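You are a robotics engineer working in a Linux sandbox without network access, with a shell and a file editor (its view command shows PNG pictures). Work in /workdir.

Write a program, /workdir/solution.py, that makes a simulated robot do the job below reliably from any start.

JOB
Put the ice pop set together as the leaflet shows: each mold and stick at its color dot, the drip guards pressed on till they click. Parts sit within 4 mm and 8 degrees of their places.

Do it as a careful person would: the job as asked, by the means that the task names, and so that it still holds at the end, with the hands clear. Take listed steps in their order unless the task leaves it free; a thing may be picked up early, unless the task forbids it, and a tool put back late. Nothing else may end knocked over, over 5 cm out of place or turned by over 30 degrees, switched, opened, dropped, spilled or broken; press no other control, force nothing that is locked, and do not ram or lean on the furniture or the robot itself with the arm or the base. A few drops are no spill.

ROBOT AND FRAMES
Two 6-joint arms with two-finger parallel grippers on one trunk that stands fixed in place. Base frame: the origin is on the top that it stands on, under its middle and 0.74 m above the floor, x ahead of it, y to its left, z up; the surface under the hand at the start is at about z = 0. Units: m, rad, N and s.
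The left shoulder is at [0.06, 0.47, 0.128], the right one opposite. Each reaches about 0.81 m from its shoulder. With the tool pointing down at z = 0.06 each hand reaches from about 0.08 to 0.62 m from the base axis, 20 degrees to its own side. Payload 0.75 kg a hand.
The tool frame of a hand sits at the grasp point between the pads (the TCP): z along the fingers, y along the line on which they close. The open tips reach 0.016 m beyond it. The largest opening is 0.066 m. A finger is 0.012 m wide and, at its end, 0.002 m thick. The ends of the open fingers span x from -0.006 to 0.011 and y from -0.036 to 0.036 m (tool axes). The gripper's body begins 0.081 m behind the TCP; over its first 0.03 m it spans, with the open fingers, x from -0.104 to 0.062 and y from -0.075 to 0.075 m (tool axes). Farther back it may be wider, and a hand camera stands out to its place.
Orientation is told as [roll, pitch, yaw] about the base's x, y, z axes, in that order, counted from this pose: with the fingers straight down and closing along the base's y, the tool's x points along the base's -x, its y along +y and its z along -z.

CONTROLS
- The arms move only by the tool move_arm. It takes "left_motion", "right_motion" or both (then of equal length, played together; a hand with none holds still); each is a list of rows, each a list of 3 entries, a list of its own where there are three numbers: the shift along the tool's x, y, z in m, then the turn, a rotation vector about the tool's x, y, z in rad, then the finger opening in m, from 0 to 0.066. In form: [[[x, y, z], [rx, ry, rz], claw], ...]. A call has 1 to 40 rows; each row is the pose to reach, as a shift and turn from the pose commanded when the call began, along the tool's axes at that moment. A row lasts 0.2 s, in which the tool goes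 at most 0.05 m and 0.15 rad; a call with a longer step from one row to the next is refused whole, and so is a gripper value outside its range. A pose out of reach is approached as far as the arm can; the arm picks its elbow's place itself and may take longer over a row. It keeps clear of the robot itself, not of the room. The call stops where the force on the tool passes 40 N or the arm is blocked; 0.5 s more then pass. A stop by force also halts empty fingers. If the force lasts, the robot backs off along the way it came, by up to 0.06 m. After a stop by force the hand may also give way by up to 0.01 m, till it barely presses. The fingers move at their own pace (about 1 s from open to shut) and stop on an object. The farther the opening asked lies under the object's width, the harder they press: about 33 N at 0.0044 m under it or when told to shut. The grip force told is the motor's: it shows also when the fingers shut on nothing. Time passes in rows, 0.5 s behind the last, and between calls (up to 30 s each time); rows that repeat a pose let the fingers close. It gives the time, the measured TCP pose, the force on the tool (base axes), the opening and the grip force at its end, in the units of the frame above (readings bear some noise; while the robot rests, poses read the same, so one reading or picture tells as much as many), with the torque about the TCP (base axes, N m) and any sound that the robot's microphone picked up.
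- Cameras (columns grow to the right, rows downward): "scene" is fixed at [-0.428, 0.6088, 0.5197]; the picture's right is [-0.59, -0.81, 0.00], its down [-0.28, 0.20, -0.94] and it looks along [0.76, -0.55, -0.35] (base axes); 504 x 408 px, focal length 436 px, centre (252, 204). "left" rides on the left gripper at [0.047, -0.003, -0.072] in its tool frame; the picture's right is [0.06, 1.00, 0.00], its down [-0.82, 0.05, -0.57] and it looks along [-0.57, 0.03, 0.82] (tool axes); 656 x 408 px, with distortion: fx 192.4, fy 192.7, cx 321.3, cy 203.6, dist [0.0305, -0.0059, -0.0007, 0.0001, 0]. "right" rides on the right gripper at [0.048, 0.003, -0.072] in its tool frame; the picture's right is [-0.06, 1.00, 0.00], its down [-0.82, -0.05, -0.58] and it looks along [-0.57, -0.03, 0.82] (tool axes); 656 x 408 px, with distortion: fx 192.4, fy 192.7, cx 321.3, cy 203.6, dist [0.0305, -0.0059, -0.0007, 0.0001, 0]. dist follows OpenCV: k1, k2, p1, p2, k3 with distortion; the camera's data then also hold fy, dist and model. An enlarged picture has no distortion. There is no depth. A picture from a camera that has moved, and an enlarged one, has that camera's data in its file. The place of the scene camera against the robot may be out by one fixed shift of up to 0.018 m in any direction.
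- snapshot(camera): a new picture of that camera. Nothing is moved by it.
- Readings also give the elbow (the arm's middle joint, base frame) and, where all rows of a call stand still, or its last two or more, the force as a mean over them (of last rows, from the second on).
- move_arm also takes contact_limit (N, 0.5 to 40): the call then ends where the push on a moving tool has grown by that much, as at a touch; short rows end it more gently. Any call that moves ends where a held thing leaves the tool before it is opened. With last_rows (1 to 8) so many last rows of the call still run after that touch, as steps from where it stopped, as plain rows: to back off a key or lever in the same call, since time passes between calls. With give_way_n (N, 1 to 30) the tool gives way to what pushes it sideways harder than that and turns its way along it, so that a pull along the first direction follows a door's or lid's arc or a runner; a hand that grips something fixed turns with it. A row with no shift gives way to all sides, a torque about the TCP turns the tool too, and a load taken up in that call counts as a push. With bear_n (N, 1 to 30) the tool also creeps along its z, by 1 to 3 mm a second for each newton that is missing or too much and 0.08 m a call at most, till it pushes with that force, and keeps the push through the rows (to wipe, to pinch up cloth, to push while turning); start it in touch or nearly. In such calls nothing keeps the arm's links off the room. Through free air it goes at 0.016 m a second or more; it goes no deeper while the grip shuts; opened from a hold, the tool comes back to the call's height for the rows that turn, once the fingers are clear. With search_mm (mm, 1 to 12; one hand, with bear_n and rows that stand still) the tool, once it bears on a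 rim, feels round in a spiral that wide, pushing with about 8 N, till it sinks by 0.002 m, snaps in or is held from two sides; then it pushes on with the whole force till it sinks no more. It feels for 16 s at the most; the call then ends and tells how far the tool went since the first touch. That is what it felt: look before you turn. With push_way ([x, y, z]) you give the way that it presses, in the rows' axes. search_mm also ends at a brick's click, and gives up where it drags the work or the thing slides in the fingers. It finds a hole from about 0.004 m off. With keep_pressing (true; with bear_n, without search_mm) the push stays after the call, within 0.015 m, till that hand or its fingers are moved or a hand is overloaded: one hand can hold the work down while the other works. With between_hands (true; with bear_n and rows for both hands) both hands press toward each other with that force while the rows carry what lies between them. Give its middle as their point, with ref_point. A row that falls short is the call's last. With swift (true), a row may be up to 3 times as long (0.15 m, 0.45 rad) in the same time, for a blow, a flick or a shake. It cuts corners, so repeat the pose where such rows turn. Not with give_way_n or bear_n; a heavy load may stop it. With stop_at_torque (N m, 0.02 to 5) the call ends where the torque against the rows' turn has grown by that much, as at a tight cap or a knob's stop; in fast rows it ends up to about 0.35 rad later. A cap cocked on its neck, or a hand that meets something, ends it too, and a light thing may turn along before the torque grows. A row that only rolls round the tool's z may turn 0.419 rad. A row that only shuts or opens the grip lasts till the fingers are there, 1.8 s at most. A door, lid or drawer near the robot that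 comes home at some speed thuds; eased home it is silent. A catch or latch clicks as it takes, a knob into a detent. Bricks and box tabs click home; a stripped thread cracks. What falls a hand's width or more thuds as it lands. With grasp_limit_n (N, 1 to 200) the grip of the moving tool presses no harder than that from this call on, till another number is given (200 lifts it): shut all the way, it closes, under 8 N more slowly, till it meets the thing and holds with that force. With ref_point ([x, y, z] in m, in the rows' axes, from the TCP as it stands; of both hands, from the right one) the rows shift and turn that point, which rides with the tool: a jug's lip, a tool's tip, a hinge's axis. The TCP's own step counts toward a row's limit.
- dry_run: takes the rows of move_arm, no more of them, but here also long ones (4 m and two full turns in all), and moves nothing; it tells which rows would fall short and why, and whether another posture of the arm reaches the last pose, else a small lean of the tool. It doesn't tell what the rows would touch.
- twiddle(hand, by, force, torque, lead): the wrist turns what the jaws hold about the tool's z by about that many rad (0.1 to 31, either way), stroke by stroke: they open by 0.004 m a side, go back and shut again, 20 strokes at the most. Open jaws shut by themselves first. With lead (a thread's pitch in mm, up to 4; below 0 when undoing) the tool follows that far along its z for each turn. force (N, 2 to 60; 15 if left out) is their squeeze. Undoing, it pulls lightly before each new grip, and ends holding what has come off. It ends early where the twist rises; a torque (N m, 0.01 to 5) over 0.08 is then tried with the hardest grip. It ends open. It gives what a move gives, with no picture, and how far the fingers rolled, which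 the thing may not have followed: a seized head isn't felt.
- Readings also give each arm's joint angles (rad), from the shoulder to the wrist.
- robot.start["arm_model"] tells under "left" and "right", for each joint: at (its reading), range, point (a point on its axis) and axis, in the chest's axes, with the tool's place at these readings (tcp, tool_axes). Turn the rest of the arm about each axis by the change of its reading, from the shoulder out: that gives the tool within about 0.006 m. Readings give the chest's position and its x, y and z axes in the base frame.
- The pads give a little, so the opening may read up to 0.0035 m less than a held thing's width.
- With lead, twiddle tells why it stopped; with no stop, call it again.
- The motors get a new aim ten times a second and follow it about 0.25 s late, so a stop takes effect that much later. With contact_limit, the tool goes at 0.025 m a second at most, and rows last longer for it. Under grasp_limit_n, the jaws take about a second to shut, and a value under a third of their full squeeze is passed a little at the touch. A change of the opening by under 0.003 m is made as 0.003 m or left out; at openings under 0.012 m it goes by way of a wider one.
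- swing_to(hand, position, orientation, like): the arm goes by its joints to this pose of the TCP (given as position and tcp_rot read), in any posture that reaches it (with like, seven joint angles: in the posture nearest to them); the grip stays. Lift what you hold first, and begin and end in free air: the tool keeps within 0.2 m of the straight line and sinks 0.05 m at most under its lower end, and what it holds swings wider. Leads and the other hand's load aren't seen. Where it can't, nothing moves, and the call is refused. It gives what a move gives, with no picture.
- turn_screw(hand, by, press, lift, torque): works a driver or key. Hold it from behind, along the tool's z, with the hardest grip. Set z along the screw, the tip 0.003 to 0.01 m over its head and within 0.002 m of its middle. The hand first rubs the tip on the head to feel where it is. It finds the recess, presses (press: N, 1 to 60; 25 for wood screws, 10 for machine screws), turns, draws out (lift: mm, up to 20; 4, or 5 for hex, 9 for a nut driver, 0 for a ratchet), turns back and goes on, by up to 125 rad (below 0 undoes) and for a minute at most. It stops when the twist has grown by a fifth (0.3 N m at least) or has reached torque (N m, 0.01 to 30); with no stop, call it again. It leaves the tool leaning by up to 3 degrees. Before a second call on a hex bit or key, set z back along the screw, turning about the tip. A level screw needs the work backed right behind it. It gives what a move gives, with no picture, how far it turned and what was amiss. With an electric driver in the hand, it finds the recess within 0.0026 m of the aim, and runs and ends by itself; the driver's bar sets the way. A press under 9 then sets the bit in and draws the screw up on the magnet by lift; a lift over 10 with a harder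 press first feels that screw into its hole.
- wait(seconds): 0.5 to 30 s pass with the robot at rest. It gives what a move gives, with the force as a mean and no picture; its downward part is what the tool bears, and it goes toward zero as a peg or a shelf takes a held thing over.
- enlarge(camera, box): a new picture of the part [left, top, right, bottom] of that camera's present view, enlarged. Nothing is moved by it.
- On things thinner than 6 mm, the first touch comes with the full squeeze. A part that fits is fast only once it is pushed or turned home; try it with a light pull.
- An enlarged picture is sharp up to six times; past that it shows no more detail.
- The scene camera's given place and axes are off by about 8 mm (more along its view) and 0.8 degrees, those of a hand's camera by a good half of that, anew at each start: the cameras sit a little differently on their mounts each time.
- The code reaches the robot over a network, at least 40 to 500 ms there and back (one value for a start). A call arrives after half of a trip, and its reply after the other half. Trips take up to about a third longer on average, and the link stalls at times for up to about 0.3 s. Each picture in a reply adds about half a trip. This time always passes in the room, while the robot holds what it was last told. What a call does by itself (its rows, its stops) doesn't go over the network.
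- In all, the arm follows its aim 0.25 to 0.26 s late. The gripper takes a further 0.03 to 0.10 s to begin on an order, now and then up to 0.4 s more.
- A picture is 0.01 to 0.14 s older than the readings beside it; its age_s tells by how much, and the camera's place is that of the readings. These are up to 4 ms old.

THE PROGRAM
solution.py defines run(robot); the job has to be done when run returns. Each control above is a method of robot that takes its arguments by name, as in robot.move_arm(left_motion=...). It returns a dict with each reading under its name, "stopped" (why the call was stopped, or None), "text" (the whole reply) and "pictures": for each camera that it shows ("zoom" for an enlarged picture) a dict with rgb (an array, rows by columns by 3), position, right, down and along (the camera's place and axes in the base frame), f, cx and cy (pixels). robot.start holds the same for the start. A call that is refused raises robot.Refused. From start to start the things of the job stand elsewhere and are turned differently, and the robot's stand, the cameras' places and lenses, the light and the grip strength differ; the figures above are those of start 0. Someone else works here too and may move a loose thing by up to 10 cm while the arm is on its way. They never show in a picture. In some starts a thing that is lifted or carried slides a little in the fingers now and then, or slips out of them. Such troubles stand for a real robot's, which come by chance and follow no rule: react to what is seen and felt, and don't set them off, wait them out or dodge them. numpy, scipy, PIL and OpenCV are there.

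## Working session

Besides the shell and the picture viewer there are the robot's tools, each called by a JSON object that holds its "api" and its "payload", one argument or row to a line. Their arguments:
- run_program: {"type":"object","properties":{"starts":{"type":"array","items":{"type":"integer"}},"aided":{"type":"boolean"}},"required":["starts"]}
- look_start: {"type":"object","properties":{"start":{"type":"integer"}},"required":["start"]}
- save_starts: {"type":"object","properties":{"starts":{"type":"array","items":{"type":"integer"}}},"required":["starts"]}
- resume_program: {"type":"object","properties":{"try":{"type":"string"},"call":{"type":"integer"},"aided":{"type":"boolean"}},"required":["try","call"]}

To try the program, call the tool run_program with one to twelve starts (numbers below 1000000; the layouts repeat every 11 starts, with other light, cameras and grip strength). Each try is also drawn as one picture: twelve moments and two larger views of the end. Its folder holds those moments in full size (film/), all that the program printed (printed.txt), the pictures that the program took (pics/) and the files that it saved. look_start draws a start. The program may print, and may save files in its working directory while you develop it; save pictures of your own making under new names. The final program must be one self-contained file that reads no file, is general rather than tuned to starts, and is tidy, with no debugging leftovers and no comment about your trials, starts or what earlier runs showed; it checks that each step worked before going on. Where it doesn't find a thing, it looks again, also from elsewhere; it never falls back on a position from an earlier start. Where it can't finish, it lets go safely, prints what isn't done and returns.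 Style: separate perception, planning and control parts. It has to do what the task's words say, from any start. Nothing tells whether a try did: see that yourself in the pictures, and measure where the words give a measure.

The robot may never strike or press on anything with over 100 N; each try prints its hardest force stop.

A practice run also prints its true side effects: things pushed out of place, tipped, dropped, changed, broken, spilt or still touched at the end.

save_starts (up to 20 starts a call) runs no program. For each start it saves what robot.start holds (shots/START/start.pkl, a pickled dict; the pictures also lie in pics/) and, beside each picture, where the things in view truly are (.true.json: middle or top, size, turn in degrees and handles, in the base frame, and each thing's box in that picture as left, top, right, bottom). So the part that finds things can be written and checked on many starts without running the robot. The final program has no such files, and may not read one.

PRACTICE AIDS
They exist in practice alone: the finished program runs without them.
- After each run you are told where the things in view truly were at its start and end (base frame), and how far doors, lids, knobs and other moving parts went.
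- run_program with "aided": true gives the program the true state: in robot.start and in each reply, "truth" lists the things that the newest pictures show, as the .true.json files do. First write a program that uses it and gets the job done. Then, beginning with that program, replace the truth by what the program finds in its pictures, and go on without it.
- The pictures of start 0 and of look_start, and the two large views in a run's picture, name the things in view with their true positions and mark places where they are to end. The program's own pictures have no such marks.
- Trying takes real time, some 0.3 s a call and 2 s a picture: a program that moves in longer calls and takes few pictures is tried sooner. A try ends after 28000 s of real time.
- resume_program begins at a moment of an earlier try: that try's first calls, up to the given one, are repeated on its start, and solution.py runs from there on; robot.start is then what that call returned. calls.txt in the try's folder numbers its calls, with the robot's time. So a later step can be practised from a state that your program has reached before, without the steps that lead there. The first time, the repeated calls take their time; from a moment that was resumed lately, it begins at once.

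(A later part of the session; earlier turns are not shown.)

View /workdir/pics/a.png

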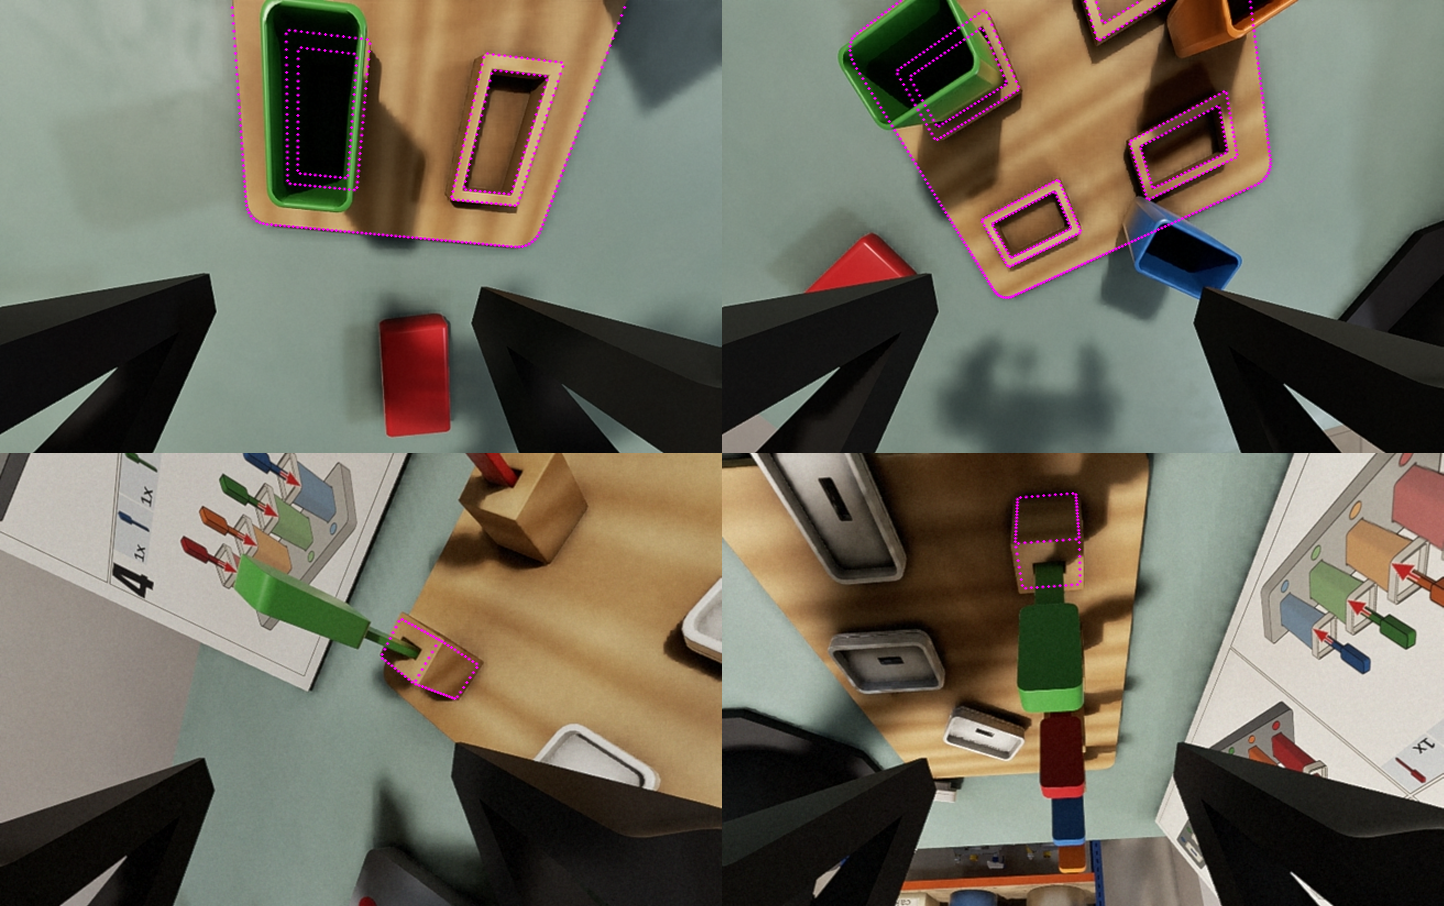

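```bash
cd /workdir; cat src/a_geometry.py src/b_robot.py src/c_parts.py
```

```text
"""Puts the ice pop set together: molds into the stand, drip guards pressed on, sticks through the guards.

The file runs from the general to the particular: geometry, models, perception, planning, control, and the job.
Poses are 4 x 4 matrices in the base frame; most functions take stacks of them as well.
"""
import itertools
from dataclasses import dataclass, field

import cv2
import numpy as np
from scipy import ndimage
from scipy.spatial import ConvexHull
from scipy.spatial.transform import Rotation

# ---------------------------------------------------------------------------------------------------------------------
# Geometry
# ---------------------------------------------------------------------------------------------------------------------

X, Y, Z = 0, 1, 2
MM = 0.001
DEG = np.pi / 180


def make_pose(rotation, position):
    rotation, position = np.asarray(rotation, float), np.asarray(position, float)
    pose = np.zeros(np.broadcast_shapes(rotation.shape[:-2], position.shape[:-1]) + (4, 4))
    pose[..., :3, :3], pose[..., :3, 3], pose[..., 3, 3] = rotation, position, 1
    return pose


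def shift(x=0.0, y=0.0, z=0.0):
    return make_pose(np.eye(3), np.stack(np.broadcast_arrays(x, y, z), -1))


def turn(axis, angle):
    i, j = (axis + 1) % 3, (axis + 2) % 3
    pose = np.zeros(np.shape(angle) + (4, 4))
    pose[..., axis, axis] = pose[..., 3, 3] = 1
    pose[..., i, i] = pose[..., j, j] = np.cos(angle)
    pose[..., j, i], pose[..., i, j] = np.sin(angle), -np.sin(angle)
    return pose


def invert(pose):
    back = np.swapaxes(pose[..., :3, :3], -1, -2)
    return make_pose(back, -(back @ pose[..., :3, 3:])[..., 0])


def place_points(pose, points):
    return points @ np.swapaxes(pose[..., :3, :3], -1, -2) + pose[..., None, :3, 3]


def from_twist(twist):
    """The pose of a shift (first three numbers) and a rotation vector (last three)."""
    twist = np.asarray(twist, float)
    rotation = Rotation.from_rotvec(twist[..., 3:].reshape(-1, 3)).as_matrix()
    return make_pose(rotation.reshape(twist.shape[:-1] + (3, 3)), twist[..., :3])


def to_twist(pose):
    vector = Rotation.from_matrix(pose[..., :3, :3].reshape(-1, 3, 3)).as_rotvec()
    return np.concatenate([pose[..., :3, 3], vector.reshape(pose.shape[:-2] + (3,))], -1)


def blend(start, end, shares):
    """Poses on the straight way from one pose to another."""
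    twist = to_twist(invert(start) @ end)
    return start[..., None, :, :] @ from_twist(np.asarray(shares)[:, None] * twist[..., None, :])


def length(vectors):
    return np.linalg.norm(vectors, axis=-1)


def unit(vectors):
    return vectors / (length(vectors)[..., None] + 1e-12)


def apart(first, second):
    """Distance and angle between two poses."""
    twist = to_twist(invert(first) @ second)
    return length(twist[..., :3]), length(twist[..., 3:])


def heading_of(pose):
    return np.arctan2(pose[..., Y, X], pose[..., X, X])


def combinations(*axes):
    """Flat arrays that run through every combination of the given values."""
    return [values.ravel() for values in np.meshgrid(*axes, indexing="ij")]


def rounded_outline(half_x, half_y, radius, z, facets=4):
    """Corners of a rounded rectangle, counterclockwise."""
    corners = []
    for quarter, (sx, sy) in enumerate([(1, 1), (-1, 1), (-1, -1), (1, -1)]):
        for angle in (quarter + np.linspace(0, 1, facets + 1)) * np.pi / 2:
            corners.append([sx * (half_x - radius) + radius * np.cos(angle),
                            sy * (half_y - radius) + radius * np.sin(angle), z])
    return np.array(corners)


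@dataclass
class Block:
    """An obstacle: a box whose edges along its z are rounded."""
    pose: np.ndarray
    half: tuple
    radius: float = 0.0

    def distance(self, points):
        beyond = np.abs((points - self.pose[:3, 3]) @ self.pose[:3, :3]) - self.half
        x, y, z = beyond[:, X] + self.radius, beyond[:, Y] + self.radius, beyond[:, Z]
        side = np.hypot(np.maximum(x, 0), np.maximum(y, 0)) + np.minimum(np.maximum(x, y), 0) - self.radius
        return np.hypot(np.maximum(side, 0), np.maximum(z, 0)) + np.minimum(np.maximum(side, z), 0)

    @staticmethod
    def rod(start, end, radius):
        start, end = np.asarray(start, float), np.asarray(end, float)
        rotation = Rotation.align_vectors([end - start], [[0, 0, 1]])[0].as_matrix()
        return Block(make_pose(rotation, (start + end) / 2), (radius, radius, length(end - start) / 2), radius)
# ---------------------------------------------------------------------------------------------------------------------
# Models: the robot
# ---------------------------------------------------------------------------------------------------------------------

SIDES = ("left", "right")
SHOULDER = {"left": np.array([0.06, 0.47, 0.128]), "right": np.array([0.06, -0.47, 0.128])}
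JOINT_SIGNS = {"left": np.array([-1, 1, 1, -1, 1, -1]), "right": np.ones(6)}
JOINT_AXES = (Z, Y, Y, X, Y, X)
JOINT_LOW = np.array([-2.9, -1.72, 0.45, -1.9, 0.3, -2.97])
JOINT_HIGH = np.array([2.9, 1.17, 2.9, 1.9, 2.14, 2.97])
UPPER_ARM, FOREARM, HAND = (0.06, 0.0, 0.3), 0.3, 0.2
POINTING_DOWN = turn(Y, np.pi)
WIDEST = 0.066

# Cross sections of a finger from its tip back: z, least and greatest x, inner and outer face beyond the jaw's line.
FINGER_SECTIONS = MM * np.array([(16, -3, 10, 0, 2), (0, -9, 15, 1.5, 10), (-20, -17, 21, 4, 21),
                                 (-45, -27, 29, 7, 30), (-75, -19, 20, 8, 30)])
# The rest of the hand as boxes (x from, to, y from, to, z from, to): rail, camera, motor, bracket, wrist.
HAND_BOXES = MM * np.array([(-22, 22, -77, 77, -99, -76), (25, 62, -16, 16, -95, -70), (-40, 28, -30, 30, -135, -95),
                            (-118, -40, -26, 26, -138, -95), (-32, 32, -38, 38, -222, -135)])
FIXED_BLOCKS = [Block.rod((0, 0, 0), (0, 0, 0.046), 0.049), Block.rod((0, 0, 0), (0, 0, 0.1), 0.041),
                Block.rod((0, 0, 0.09), (-0.26, 0, 0.8), 0.024)]
for _x, _y, _z in SHOULDER.values():
    FIXED_BLOCKS += [Block.rod((_x, _y, 0), (_x, _y, 0.02), 0.108), Block.rod((_x, _y, 0), (_x, _y, 0.17), 0.078),
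                     Block(shift(_x - 0.14, _y, 0.03), (0.07, 0.06, 0.03))]


def link_poses(side, joints):
    """The poses of the six joints and, last, of the tool."""
    joints = np.asarray(joints, float) - [0, 0, np.pi / 2, 0, 0, 0]
    steps = [shift(*SHOULDER[side]), np.eye(4), shift(*UPPER_ARM), shift(FOREARM), np.eye(4), np.eye(4)]
    poses = [np.eye(4)]
    for index, (step, axis) in enumerate(zip(steps, JOINT_AXES)):
        poses.append(poses[-1] @ step @ turn(axis, joints[..., index]))
    return poses[1:] + [poses[-1] @ shift(HAND) @ turn(Y, np.pi / 2)]


def tool_pose(side, joints):
    return link_poses(side, joints)[-1]


def solve_joints(side, pose):
    """The elbow-up joint angles for a tool pose; not a number where it is out of reach."""
    wrist = pose[..., :3, 3] - HAND * pose[..., :3, Z] - SHOULDER[side]
    upper, reach = length(UPPER_ARM), length(wrist)
    with np.errstate(invalid="ignore"):
        at_shoulder = np.arccos((upper ** 2 + reach ** 2 - FOREARM ** 2) / (2 * upper * reach))
        at_elbow = np.arccos((upper ** 2 + FOREARM ** 2 - reach ** 2) / (2 * upper * FOREARM))
    waist = np.arctan2(wrist[..., Y], wrist[..., X])
    upper_rise = np.arctan2(wrist[..., Z], length(wrist[..., :2])) + at_shoulder
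    forearm_dip = np.pi - at_elbow - upper_rise
    shoulder = np.arctan2(UPPER_ARM[Z], UPPER_ARM[X]) - upper_rise
    rest = invert(turn(Z, waist) @ turn(Y, forearm_dip)) @ pose @ turn(Y, -np.pi / 2)
    return np.stack([waist, shoulder, forearm_dip + np.pi / 2 - shoulder, np.arctan2(rest[..., 1, 0], -rest[..., 2, 0]),
                     np.arccos(np.clip(rest[..., 0, 0], -1, 1)), np.arctan2(rest[..., 0, 1], rest[..., 0, 2])], -1)


def joint_room(joints):
    """How far the joints are from their nearest limit; below zero where they cannot be reached."""
    return np.nan_to_num(np.minimum(joints - JOINT_LOW, JOINT_HIGH - joints).min(-1), nan=-1.0)


def jacobian(side, joints, point=None):
    """Shift of a point on the tool and turn of the tool (rows) for a turn of each joint (columns)."""
    *poses, tool = link_poses(side, joints)
    point = tool[..., :3, 3] if point is None else point
    return np.stack([np.concatenate([np.cross(pose[..., :3, axis], point - pose[..., :3, 3]), pose[..., :3, axis]], -1)
                     for pose, axis in zip(poses, JOINT_AXES)], -1)


def gravity_load(side, joints):
    """Roughly the torque of the arm's weight on each joint."""
    poses = link_poses(side, joints)
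    masses = [(1, 0.8, (0.04, 0, 0.2)), (2, 0.73, (0.19, 0, 0)), (4, 0.11, (0.046, 0, 0)), (5, 0.5, (0.11, 0, 0.01))]
    load = np.zeros(np.shape(joints))
    for link, mass, centre in masses:
        point = place_points(poses[link], np.array([centre]))[..., 0, :]
        load[..., :link + 1] -= 9.81 * mass * jacobian(side, joints, point)[..., Z, :link + 1]
    return load


def finger_corners(opening, sign, sections=FINGER_SECTIONS):
    return np.array([(x, sign * (opening / 2 + y), z) for z, *rest in sections for x in rest[:2] for y in rest[2:]])


def box_surface(box, spacing):
    axes = [np.linspace(low, high, int(np.ceil((high - low) / spacing)) + 1) for low, high in np.reshape(box, (3, 2))]
    points = np.stack(combinations(*axes), -1)
    return points[np.isclose(points[..., None], np.reshape(box, (3, 2))).any((1, 2))]


def hand_spheres(opening):
    """Spheres (x, y, z, radius) that cover the hand with the margin that it needs."""
    spheres = []
    for z in MM * np.array([16, 12, 7, 0, -8, -17, -27, -38, -50, -62, -74]):
        low, high, inner, outer = [np.interp(-z, -FINGER_SECTIONS[:, 0], column) for column in FINGER_SECTIONS.T[1:]]
        spheres += [(x, sign * (opening / 2 + y), z, 1.2 * MM + 0.04 * (0.016 - z)) for sign in (-1, 1)
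                    for x in np.linspace(low, high, 3 if z > -0.01 else 4) for y in (inner, outer)]
    spheres += [(*point, 7 * MM) for point in BODY_POINTS]
    return np.array(spheres)


BODY_POINTS = np.vstack([box_surface(box, spacing) for box, spacing in zip(HAND_BOXES, (0.023, 0.02, 0.04, 0.027, 0.045))])
# ---------------------------------------------------------------------------------------------------------------------
# Models: the parts. Each has its origin in its middle, z up as it finally stands, x across its thin side.
# ---------------------------------------------------------------------------------------------------------------------

CONTOUR, CREASE, MARK = 0, 1, 2


def loft(*outlines):
    """The corners of a convex piece from outlines given in millimetres."""
    return MM * np.vstack([rounded_outline(*outline) for outline in outlines])


def edge_samples(start, end, first, second, kind, spacing):
    """Rows of point, direction, the normals of the faces on either side, kind and length, along one edge."""
    count = max(1, round(length(end - start) / spacing))
    return [[*(start + (index + 0.5) / count * (end - start)), *unit(end - start), *first, *second, kind,
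             length(end - start) / count] for index in range(count)]


class Shape:
    """A part as convex pieces, with flat outlines (marks) that show from above, some through a rim (window)."""

    def __init__(self, name, pieces, marks=(), window=None, spacing=2.5 * MM, marks_only=False):
        self.name, self.window = name, window
        self.corners, self.planes, rows = np.vstack(pieces), [], []
        self.half = np.abs(self.corners).max(0)
        self.pieces = pieces
        for corners in pieces:
            hull = ConvexHull(corners)
            self.planes.append(np.unique(hull.equations.round(7), axis=0))
            for facet, corner in itertools.product(range(len(hull.simplices)), range(3)):
                other = hull.neighbors[facet, corner]
                first, second = hull.equations[facet, :3], hull.equations[other, :3]
                if other > facet and first @ second < 0.99999 and not marks_only:
                    start, end = corners[np.delete(hull.simplices[facet], corner)]
                    rows += edge_samples(start, end, first, second, CREASE if first @ second < 0.3 else CONTOUR, spacing)
        for corners in marks:
            for start, end in zip(corners, np.roll(corners, -1, 0)):
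                if length(end - start) > 1e-6:
                    rows += edge_samples(start, end, (0, 0, 1), unit(np.cross(end - start, (0, 0, 1))), MARK, spacing)
        rows = np.array(rows)
        self.points, self.directions, self.first, self.second = np.split(rows[:, :12], 4, 1)
        self.kinds, self.lengths = rows[:, 12], rows[:, 13]

    def samples(self, count, margin=1.5 * MM):
        """Points that fill the part, evenly up to its corners."""
        points = np.random.default_rng(0).uniform(-1, 1, (6000, 3)) * self.half
        points = points[np.any([(points @ planes[:, :3].T + planes[:, 3]).max(1) < -margin for planes in self.planes], 0)]
        chosen, gaps = [], length(points)
        for _ in range(count):
            chosen.append(points[np.argmax(gaps)])
            gaps = np.minimum(gaps if len(chosen) > 1 else np.inf, length(points - chosen[-1]))
        return np.array(chosen)

    def resting(self, rotation, lift=0.0):
        """The pose with this rotation in which the part touches a level that high over the table."""
        return shift(z=lift - place_points(rotation, self.corners)[..., Z].min(-1)) @ rotation

    def hides(self, eye, points):
        """Which points (in the part's frame) lie behind the part as seen from the eye."""
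        hidden = np.zeros(len(points), bool)
        for planes in self.planes:
            at_eye, at_points = planes[:, :3] @ eye + planes[:, 3] + 2e-4, points @ planes[:, :3].T + planes[:, 3] + 2e-4
            with np.errstate(divide="ignore", invalid="ignore"):
                crossing = at_eye / (at_eye - at_points)
            enters = np.where(at_eye > 0, np.where(at_points < 0, crossing, 2), 0).max(1)
            leaves = np.where((at_eye <= 0) & (at_points > 0), crossing, 1).min(1)
            hidden |= enters < leaves
        return hidden

    def edges_seen(self, eye):
        """The indices of the edge samples that show from the eye, and which of them lie on the outline."""
        rays = unit(eye - self.points)
        first, second = (self.first * rays).sum(1), (self.second * rays).sum(1)
        mark = self.kinds == MARK
        outline = ~mark & (first * second < 0)
        seen = outline | ((self.kinds == CREASE) & (first > 0.15) & (second > 0.15))
        seen[seen] = ~self.hides(eye, self.points[seen])
        through = first > 0.15
        if self.window is not None:
            depth = (self.half[Z] - self.points[:, Z]) / np.maximum(first, 0.15)
            through &= (depth < 1e-4) | (np.abs(self.points + rays * depth[:, None])[:, :2] < self.window).all(1)
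        indices = np.flatnonzero(seen | (mark & through))
        return indices, outline[indices]


SLOT_PITCH, SLOT_Y, DOT_Y = 0.062, 0.008, -0.034
SLOT_X = (np.arange(4) - 1.5) * SLOT_PITCH
STAND = Shape("stand", [loft((130, 50, 9.5, -9), (130, 50, 9.5, 9))],
              [loft((130, 50, 9.5, 9))] + [loft((12, 23, 4.5, 9)) + (x, SLOT_Y, 0) for x in SLOT_X]
              + [loft((7.8, 7.8, 7.8, 9.3)) + (x, DOT_Y, 0) for x in SLOT_X], spacing=5 * MM, marks_only=True)
MOLD = Shape("mold", [loft((9.7, 21.4, 2.5, -44.3), (14, 25, 5.3, 44.5))], [loft((12, 23, 3.5, 44.5))])
GUARD = Shape("drip guard", [loft((18, 29, 5.8, -1.5), (18, 29, 5.8, 9)), loft((10.7, 21.9, 2.4, -9), (10.7, 21.9, 2.4, -1))],
              [loft((15.6, 26.6, 4.4, 9)), loft((15.4, 26.5, 4.4, 1.6)), loft((2.7, 7.2, 0.5, 1.2))],
              window=(15.6 * MM, 26.6 * MM))
STICK = Shape("stick", [(loft((21.8, 10.8, 3.5, -5), (21.8, 10.8, 3.5, 5)) + (34.1 * MM, 0, 0))[:, ::-1],
                        MM * np.array([(x, y * side, z) for x in (-1.5, 1.5) for side in (-1, 1)
                                       for y, z in ((3, -56), (5.7, -48), (5.7, 13))])])


BOARD_TOP = 0.008
# The ways in which each part can lie: a turn about one of its axes, in degrees.
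RESTS = {STAND: [(X, 0)],
         MOLD: [(X, 0), (X, 180)] + [(axis, angle) for axis in (X, Y) for angle in (70, 88, 106)],
         GUARD: [(X, 0), (X, 180)] + [(axis, angle) for axis in (X, Y) for angle in (25, 55, 90, 155)],
         STICK: [(X, 0), (X, 90), (Y, 70), (Y, 90), (Y, 110)]}


@dataclass(eq=False)
class Part:
    shape: Shape
    colour: int
    pose: np.ndarray
```

```bash
cd /workdir; cat src/d_perception.py src/e_calibration.py
```

```text
# ---------------------------------------------------------------------------------------------------------------------
# Perception
# ---------------------------------------------------------------------------------------------------------------------


UNSEEN, DARK, OTHER, TABLE, WOOD, WHITE, RED, ORANGE, GREEN, BLUE = range(10)
COLOUR_NAMES = {RED: "red", ORANGE: "orange", GREEN: "green", BLUE: "blue"}


def tints(rgb):
    """For each pixel the logarithms of red over green and of blue over green, and of the brightest of the three."""
    logs = np.log(cv2.GaussianBlur(rgb, (0, 0), 1).astype(np.float32) + 8)
    return logs[..., ::2] - logs[..., 1:2], logs.max(-1)


@dataclass
class Palette:
    """The tints of the table and of white things in one camera."""
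    table: np.ndarray
    white: np.ndarray = (0.0, 0.0)

    def labels(self, rgb):
        tint, light = tints(rgb)
        red, blue = np.moveaxis(tint - np.float32(self.white), -1, 0)
        smooth = cv2.blur(tint, (3, 3))
        # Lamps and shadows shift a tint between warm and cool, but hardly between green and magenta.
        metric = np.array([[1 / 0.2, 1 / 0.07], [-1 / 0.2, 1 / 0.07]], np.float32)
        from_table, from_white = [length((smooth - np.float32(centre)) @ metric) for centre in (self.table, self.white)]
        reddest_wood = 0.57 - 0.31 * np.exp(np.minimum(light - 5.55, 0) / 0.45)
        rules = {DARK: light < np.log(36), RED: (red > 0.35) & (blue > 0.1 - 0.5 * red),
                 GREEN: (red < -0.2) & (blue < -0.3), BLUE: (red < -0.25) & (blue > 0.18),
                 ORANGE: (red > reddest_wood) & (blue < -0.4 * red), WOOD: (red > 0.06) & (blue < -0.22) & (red - blue > 0.34),
                 TABLE: (from_table < from_white) & (from_table < 2.6), WHITE: from_white < 2.4}
        return np.select(list(rules.values()), list(rules), OTHER).astype(np.uint8)


def commonest_tint(tint):
    steps = np.arange(-1, 1, 0.01)
    counts = cv2.GaussianBlur(np.histogram2d(*tint.T, bins=steps)[0], (0, 0), 2.5)
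    return steps[list(np.unravel_index(counts.argmax(), counts.shape))] + 0.005


def camera_pose(picture):
    axes = Rotation.from_matrix(np.column_stack([picture["right"], picture["down"], picture["along"]]))
    return make_pose(axes.as_matrix(), picture["position"])


class View:
    """An enlarged, hence undistorted, picture of a hand's camera."""

    def __init__(self, picture, calibration, opening):
        self.rgb, self.calibration, self.opening = picture["rgb"], calibration, opening
        self.focal, self.centre = picture["f"], np.array([picture["cx"], picture["cy"]]) - 0.5
        self.joints = solve_joints(calibration.side, camera_pose(picture) @ invert(calibration.mount))
        self.update()

    def update(self, finger_margin=1.5 * MM):
        """Takes the camera's place, and where the fingers hide the scene, from the present calibration."""
        self.camera = self.calibration.camera(self.joints)
        self.labels = self.calibration.palette.labels(self.rgb)
        self.free = np.ones(self.rgb.shape[:2], np.uint8)
        rail = box_surface(HAND_BOXES[0], 1.0)
        for corners in (finger_corners(self.opening, -1), finger_corners(self.opening, 1), rail):
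            seen = place_points(invert(self.calibration.eye), corners)
            seen = (seen[:, None] + finger_margin * np.array([(1, 1, 0), (1, -1, 0), (-1, 1, 0), (-1, -1, 0)])).reshape(-1, 3)
            cv2.fillConvexPoly(self.free, cv2.convexHull(self.pixels(seen).round().astype(np.int32)), 0)
        self.free[:3], self.free[-3:], self.free[:, :3], self.free[:, -3:] = 0, 0, 0, 0

    def pixels(self, seen):
        """Where points in the camera's frame fall in the picture."""
        return self.focal * seen[..., :2] / np.maximum(seen[..., 2:], 0.004) + self.centre

    def locate(self, points):
        """Row and column of points of the base frame, and whether the picture shows that place."""
        back = invert(self.camera)
        x, y, z = (back[:3, :3] @ points.reshape(-1, 3).T + back[:3, 3:]).astype(np.float32).reshape(3, *points.shape[:-1])
        scale = np.float32(self.focal) / np.maximum(z, 0.004)
        row = np.clip(y * scale + np.float32(self.centre[Y] + 0.5), 0, self.free.shape[0] - 1).astype(np.int32)
        column = np.clip(x * scale + np.float32(self.centre[X] + 0.5), 0, self.free.shape[1] - 1).astype(np.int32)
        return row, column, (self.free[row, column] > 0) & (z > 0.02)

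    def profiles(self, pixels, normals, offsets):
        """The picture's colours across edges, smoothed along them."""
        along = normals[:, None, ::-1] * (1, -1)
        across = pixels[:, None] + offsets[..., None] * normals[:, None]
        return sum(cv2.remap(self.rgb, (across + step * along).astype(np.float32), None, cv2.INTER_LINEAR,
                             borderMode=cv2.BORDER_REPLICATE).astype(np.float32) for step in (-1.5, -0.5, 0.5, 1.5)) / 4


@dataclass
class Fit:
    """A fitted pose, the share of the expected edges that were found, their number, and how firmly they fix it."""
    pose: np.ndarray
    quality: float = 0.0
    support: float = 0.0
    information: np.ndarray = None
    agreement: float = 0.0

    @property
    def merit(self):
        return self.quality + self.agreement


@dataclass
class Edges:
    """Expected edges: how they move (pixels) with the pose, and the edge strength at offsets across each."""
    motion: np.ndarray
    offsets: np.ndarray
    strength: np.ndarray
    weights: np.ndarray
    scale: np.ndarray


def measure_edges(view, shape, pose, frame, reach, hiders):
    to_camera = invert(view.camera) @ pose
    indices, outline = shape.edges_seen(invert(to_camera)[:3, 3])
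    points = place_points(pose, shape.points[indices])
    shown = view.locate(points)[2]
    for other, other_pose in hiders:
        back = invert(other_pose)
        shown[shown] = ~other.hides((back @ view.camera)[:3, 3], place_points(back, points[shown]))
    if shown.sum() < 4:
        return None
    indices, outline, points = indices[shown], outline[shown], points[shown]
    seen = place_points(to_camera, shape.points[indices])
    pixels, scale = view.pixels(seen), view.focal / seen[:, Z]
    along = (view.pixels(seen + 1e-4 * shape.directions[indices] @ to_camera[:3, :3].T) - pixels) / 1e-4
    normals = unit(along)[:, ::-1] * (1, -1)
    offsets = np.linspace(-1, 1, 41) * np.maximum(reach * scale, 4.0)[:, None]
    half_step = np.maximum(0.8, 0.5 * (offsets[:, 1:2] - offsets[:, :1]))
    change = np.log((view.profiles(pixels, normals, offsets + half_step) + 20)
                    / (view.profiles(pixels, normals, offsets - half_step) + 20))
    light = change.mean(-1)
    strength = np.hypot(light, 1.5 * length(change - light[..., None]))
    push = np.column_stack([normals, -(normals * seen[:, :2]).sum(1) / seen[:, Z]]) * scale[:, None]
    push = push @ (invert(view.camera) @ frame)[:3, :3]
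    motion = np.hstack([push, np.cross(place_points(invert(frame), points), push)])
    weights = shape.lengths[indices] * length(along) / scale / (2.5 * MM)
    return Edges(motion, offsets, strength, weights * np.where(outline | (shape.kinds[indices] == MARK), 1, 0.3), scale)


def edge_peaks(edges):
    """Places and merits (0 to 1) of the strength's peaks across each edge."""
    before, at, after = edges.strength[:, :-2], edges.strength[:, 1:-1], edges.strength[:, 2:]
    step = edges.offsets[:, 1:2] - edges.offsets[:, :1]
    places = edges.offsets[:, 1:-1] + step * np.clip(0.5 * (before - after) / np.minimum(before - 2 * at + after, -1e-6), -1, 1)
    merits = np.clip((at - 0.025) / 0.1, 0, 1) * (at / (at.max(1, keepdims=True) + 1e-6)) ** 0.3
    return places, merits * ((at > before) & (at >= after))


def search_twist(edges, twist, spread, reach, random):
    """Samples its way to the twist that lays the most edges on peaks; for starts too rough to refine."""
    merits = np.pad(edge_peaks(edges)[1], ((0, 0), (1, 1)))
    motion = edges.motion / (edges.offsets[:, 1:2] - edges.offsets[:, :1])
    mean, covariance, rows = twist, np.diag(np.square(spread)), np.arange(len(motion))
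    for width in (5, 3.5, 2.5, 1.8, 1.3, 1):
        nearness = np.exp(-0.5 * ((np.arange(41)[:, None] - np.arange(41)) / width) ** 2)
        reward = np.pad((merits[:, :, None] * nearness).max(1), ((0, 0), (1, 1)), constant_values=0.1)
        samples = random.multivariate_normal(mean, covariance, 400, method="eigh")
        columns = np.clip((samples - twist) @ motion.T + 21.5, 0, 42).astype(int)
        scores = reward[rows, columns] @ edges.weights / edges.weights.sum() - 0.004 * np.square(samples / spread).sum(1)
        best = samples[np.argsort(-scores)[:30]]
        mean, covariance = best.mean(0), 1.3 * np.cov(best.T) + 0.1 * covariance
    return mean


def fit_edges(shape, pose, views, spread, frame=None, reach=4 * MM, hiders=()):
    """Lays a shape on the edges in the views. It may shift and turn by about `spread` along the axes of `frame`."""
    frame = shift(*pose[:3, 3]) if frame is None else frame
    start, twist, spread, random = invert(frame) @ pose, np.zeros(6), np.asarray(spread), np.random.default_rng(0)
    reaches = [reach * 0.5 ** step for step in range(6) if reach * 0.5 ** step > 2 * MM] + [2 * MM, 1 * MM]
    for stage, reach in enumerate(reaches):
        moved = frame @ from_twist(twist)
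        found = [measure_edges(view, shape, moved @ start, make_pose(frame[:3, :3], moved[:3, 3]), reach, hiders) for view in views]
        found = [vars(edges).values() for edges in found if edges is not None]
        if not found:
            return Fit(pose)
        edges, before = Edges(*map(np.concatenate, zip(*found))), twist
        if stage == 0 and reach > 3 * MM:
            twist = search_twist(edges, twist, spread, reach, random)
        places, merits = edge_peaks(edges)
        finest = np.hypot(0.45, 0.15 * MM * edges.scale)
        for share in (0.2, 0.14, 0.1, 0.1, 0, 0, 0) if stage == len(reaches) - 1 else (0.2, 0.15, 0.1, 0.1):
            width = np.maximum(share * reach * edges.scale, finest)
            misses = places - (edges.motion @ (twist - before))[:, None]
            likely = merits * np.exp(-0.5 * (misses / width[:, None]) ** 2)
            trust = edges.weights / (likely.sum(1) + 0.1) / width ** 2
            information = 0.25 * (edges.motion.T * trust * likely.sum(1)) @ edges.motion
            pull = 0.25 * edges.motion.T @ (trust * (likely * misses).sum(1)) - twist / spread ** 2
            twist = twist + np.linalg.solve(information + np.diag(spread ** -2.0), pull)
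    hits = np.minimum(3 * merits, 1) * np.exp(-0.5 * (misses / (1.5 * finest[:, None])) ** 4)
    support = hits.max(1) @ edges.weights
    return Fit(frame @ from_twist(twist) @ start, support / edges.weights.sum(), support, information)



def labels_at(view, labels, points):
    row, column, shown = view.locate(points)
    return labels[row, column] * shown


def unexplained(view, known):
    """The view's labels without what the known parts cover."""
    labels = view.labels.copy()
    for part in known:
        for corners in part.shape.pieces:
            seen = place_points(invert(view.camera) @ part.pose, corners)
            if seen[:, Z].min() > 0.01:
                outline = cv2.convexHull(view.pixels(seen).round().astype(np.int32))
                cv2.fillConvexPoly(labels, outline, UNSEEN)
                cv2.polylines(labels, [outline], True, UNSEEN, 3)
    return labels


class Finder:
    """Looks for parts of one shape and colour: first where the colour agrees in all views, then by their edges."""

    def __init__(self, shape, colour, views, known=()):
        self.shape, self.colour, self.views, self.known = shape, colour, views, known
        self.labels = [unexplained(view, known) for view in views]
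        self.inside = shape.samples(48)
        self.around = rounded_outline(shape.half[X] + 0.012, shape.half[Y] + 0.012, 0.012, 0, 2)
        self.weights = np.array([0, 0.1, 0.7, 1, 1, 1] + [0.5] * 4, np.float32)
        self.weights[colour] = 1

    def share(self, points):
        """The share of each row of points that has the colour, over all views."""
        hits, total = 0, 0.3 * points.shape[-2]
        for view, labels in zip(self.views, self.labels):
            found = labels_at(view, labels, points)
            hits, total = hits + (found == self.colour).sum(-1), total + self.weights[found].sum(-1)
        return hits / total

    def agreement(self, poses, count=None):
        halo = 0.7 if self.colour == WHITE else 0.2
        return self.share(place_points(poses, self.inside[:count])) - halo * self.share(place_points(poses, self.around))

    def guesses(self, places):
        """Poses at rest on these places that agree with the colour, the best first."""
        random, poses = np.random.default_rng(0), []
        for (axis, angle), lift in itertools.product(RESTS[self.shape], (0, BOARD_TOP) if self.shape is not STAND else (0,)):
            rest = self.shape.resting(turn(axis, angle * DEG), lift)
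            middle = place_points(rest, self.inside).mean(0)
            centres = np.column_stack([places, np.full(len(places), middle[Z])])
            centres = random.permutation(centres[self.share(centres[:, None]) > 0.45])[:1500 if self.shape is STAND else 250]
            yaws = np.arange(0, 360 if angle % 180 or self.shape is STAND else 180, 15) * DEG
            poses.append((shift(*centres.T)[:, None] @ turn(Z, yaws) @ shift(*-middle) @ rest).reshape(-1, 4, 4))
        poses = np.concatenate(poses)
        scores = self.agreement(poses, 16)
        order = np.argsort(-scores)
        return poses[order[scores[order] > 0.35]]

    def polish(self, pose):
        """Samples its way to the nearby pose that agrees best with the colour."""
        spread = np.array([0.005, 0.005, 0.003, 0.1, 0.1, 0.15]) * (1, 1, *[self.shape is not STAND] * 3, 1) + 1e-6
        random, mean, width, frame = np.random.default_rng(0), np.zeros(6), spread, shift(*pose[:3, 3])
        for _ in range(5):
            twists = random.normal(mean, width, (120, 6))
            poses = frame @ from_twist(twists) @ invert(frame) @ pose
            sunk = np.maximum(-place_points(poses, self.inside)[..., Z].min(1), 0)
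            scores = self.agreement(poses) - 0.003 * np.square(twists / spread).sum(1) - 10 * sunk
            best = twists[np.argsort(-scores)[:15]]
            mean, width = best.mean(0), 0.8 * best.std(0) + 0.3 * width
        return frame @ from_twist(mean) @ invert(frame) @ pose

    def fit(self, pose):
        hiders = [(part.shape, part.pose) for part in self.known]
        fit = fit_edges(self.shape, self.polish(pose), self.views, [0.004] * 3 + [0.1] * 3, reach=5 * MM, hiders=hiders)
        fit.agreement = self.agreement(fit.pose)
        return fit

    def search(self, places, count):
        """The best fit at each of up to `count` likely places, the best first."""
        poses, fits = self.guesses(places), []
        while len(poses) and len(fits) < count:
            distances = length(poses[:, :2, 3] - poses[0, :2, 3])
            here, poses, tried = poses[distances < 0.02], poses[distances > 0.7 * length(self.shape.half[:2]) + 0.012], []
            while len(here) and len(tried) < 5:
                tried.append(self.fit(here[0]))
                alike = np.einsum("ji,nji->ni", here[0, :3, :3], here[:, :3, :3])
                here = here[(alike[:, Z] < 0.93) | ((alike[:, X] if self.shape is STAND else np.abs(alike[:, X])) < 0.8)]
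            fits.append(max(tried, key=lambda fit: fit.merit))
        return sorted(fits, key=lambda fit: -fit.merit)
class Calibration:
    """Where an arm truly is for its readings: offsets of its joints, of its camera's mount and of its base."""
    SPREAD = np.array([0.02, 0.02, 0.02, 0.05, 0.03, 0.03] + [0.005] * 3 + [0.008] * 3 + [0.003] * 3 + [0.006] * 3)

    def __init__(self, side, mount, errors=np.zeros(18)):
        self.side, self.mount, self.palette = side, mount, Palette((-0.085, -0.07))
        self.adopt(errors)

    def adopt(self, errors):
        self.errors = errors
        self.base = shift(*SHOULDER[self.side]) @ from_twist(errors[12:]) @ shift(*-SHOULDER[self.side])
        self.eye = self.mount @ from_twist(errors[6:12])

    def links(self, joints):
        return [self.base @ pose for pose in link_poses(self.side, joints + self.errors[:6])]

    def tool(self, joints):
        return self.base @ tool_pose(self.side, joints + self.errors[:6])

    def camera(self, joints):
        return self.tool(joints) @ self.eye

    def joints(self, tool):
        return solve_joints(self.side, invert(self.base) @ tool) - self.errors[:6]

    def sensitivity(self, joints, subject):
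        """How a subject seems to shift and turn (in its own frame) in the camera for each of the errors."""
        seen = invert(self.camera(joints)) @ subject
        changed = [Calibration(self.side, self.mount, self.errors + step).camera(joints) for step in 1e-5 * np.eye(18)]
        return np.moveaxis(to_twist(invert(seen) @ invert(np.array(changed)) @ subject), 0, -1) / 1e-5


@dataclass
class Sighting:
    """The stand as one view shows it: its pose in the camera's frame, and how firmly (in its own frame)."""
    view: View
    seen: np.ndarray
    firmness: np.ndarray
    era: int
    misfit: float = 0.0

    @staticmethod
    def of(view, fit, era):
        rotation = np.kron(np.eye(2), fit.pose[:3, :3])
        doubt = np.linalg.inv(rotation.T @ fit.information @ rotation + np.eye(6)) + np.diag(SIGHTING_NOISE ** 2)
        return Sighting(view, invert(view.camera) @ fit.pose, np.linalg.cholesky(np.linalg.inv(doubt)).T, era)


SIGHTING_NOISE = np.array([0.4 * MM, 0.4 * MM, 0.5 * MM, 0.003, 0.002, 0.002])


def on_table(shape, x, y, yaw):
    return shift(x, y, shape.half[Z]) @ turn(Z, yaw)


def calibrate(calibrations, sightings):
    """Finds the errors with which all sightings of an era show the stand in one place; returns the newest place."""
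    eras = sorted({sighting.era for sighting in sightings})
    spread = np.concatenate([Calibration.SPREAD] * len(calibrations) + [np.ones(3) * 100] * len(eras))
    columns = {key: index for index, key in enumerate(calibrations)}
    places = {sighting.era: sighting.view.camera @ sighting.seen for sighting in sightings}
    places = {era: np.array([*pose[:2, 3], heading_of(pose)]) for era, pose in places.items()}
    for tolerance in (np.inf, 30, 10, 5, 4, 4):
        errors = np.concatenate([calibration.errors for calibration in calibrations] + [np.zeros(3)] * len(eras))
        information, pull = np.diag(spread ** -2.0), -errors / spread ** 2
        for sighting in sightings:
            calibration, joints = sighting.view.calibration, sighting.view.joints
            stand = on_table(STAND, *places[sighting.era])
            miss = sighting.firmness @ to_twist(invert(stand) @ calibration.camera(joints) @ sighting.seen)
            slope = np.zeros((6, len(spread)))
            first = 18 * columns[calibration]
            slope[:, first:first + 18] = calibration.sensitivity(joints, stand)
            first = 18 * len(calibrations) + 3 * eras.index(sighting.era)
            slope[:2, first:first + 2], slope[5, first + 2] = stand[:2, :2].T, 1
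            slope, sighting.misfit = sighting.firmness @ slope, length(miss)
            trust = 1 / (1 + (sighting.misfit / tolerance) ** 2)
            information, pull = information + trust * slope.T @ slope, pull + trust * slope.T @ miss
        *steps, rest = np.split(np.linalg.solve(information, pull), 18 * np.arange(1, len(calibrations) + 1))
        for calibration, step in zip(calibrations, steps):
            calibration.adopt(calibration.errors + step)
        for era, step in zip(eras, rest.reshape(-1, 3)):
            places[era] += step
    return on_table(STAND, *places[eras[-1]])
```

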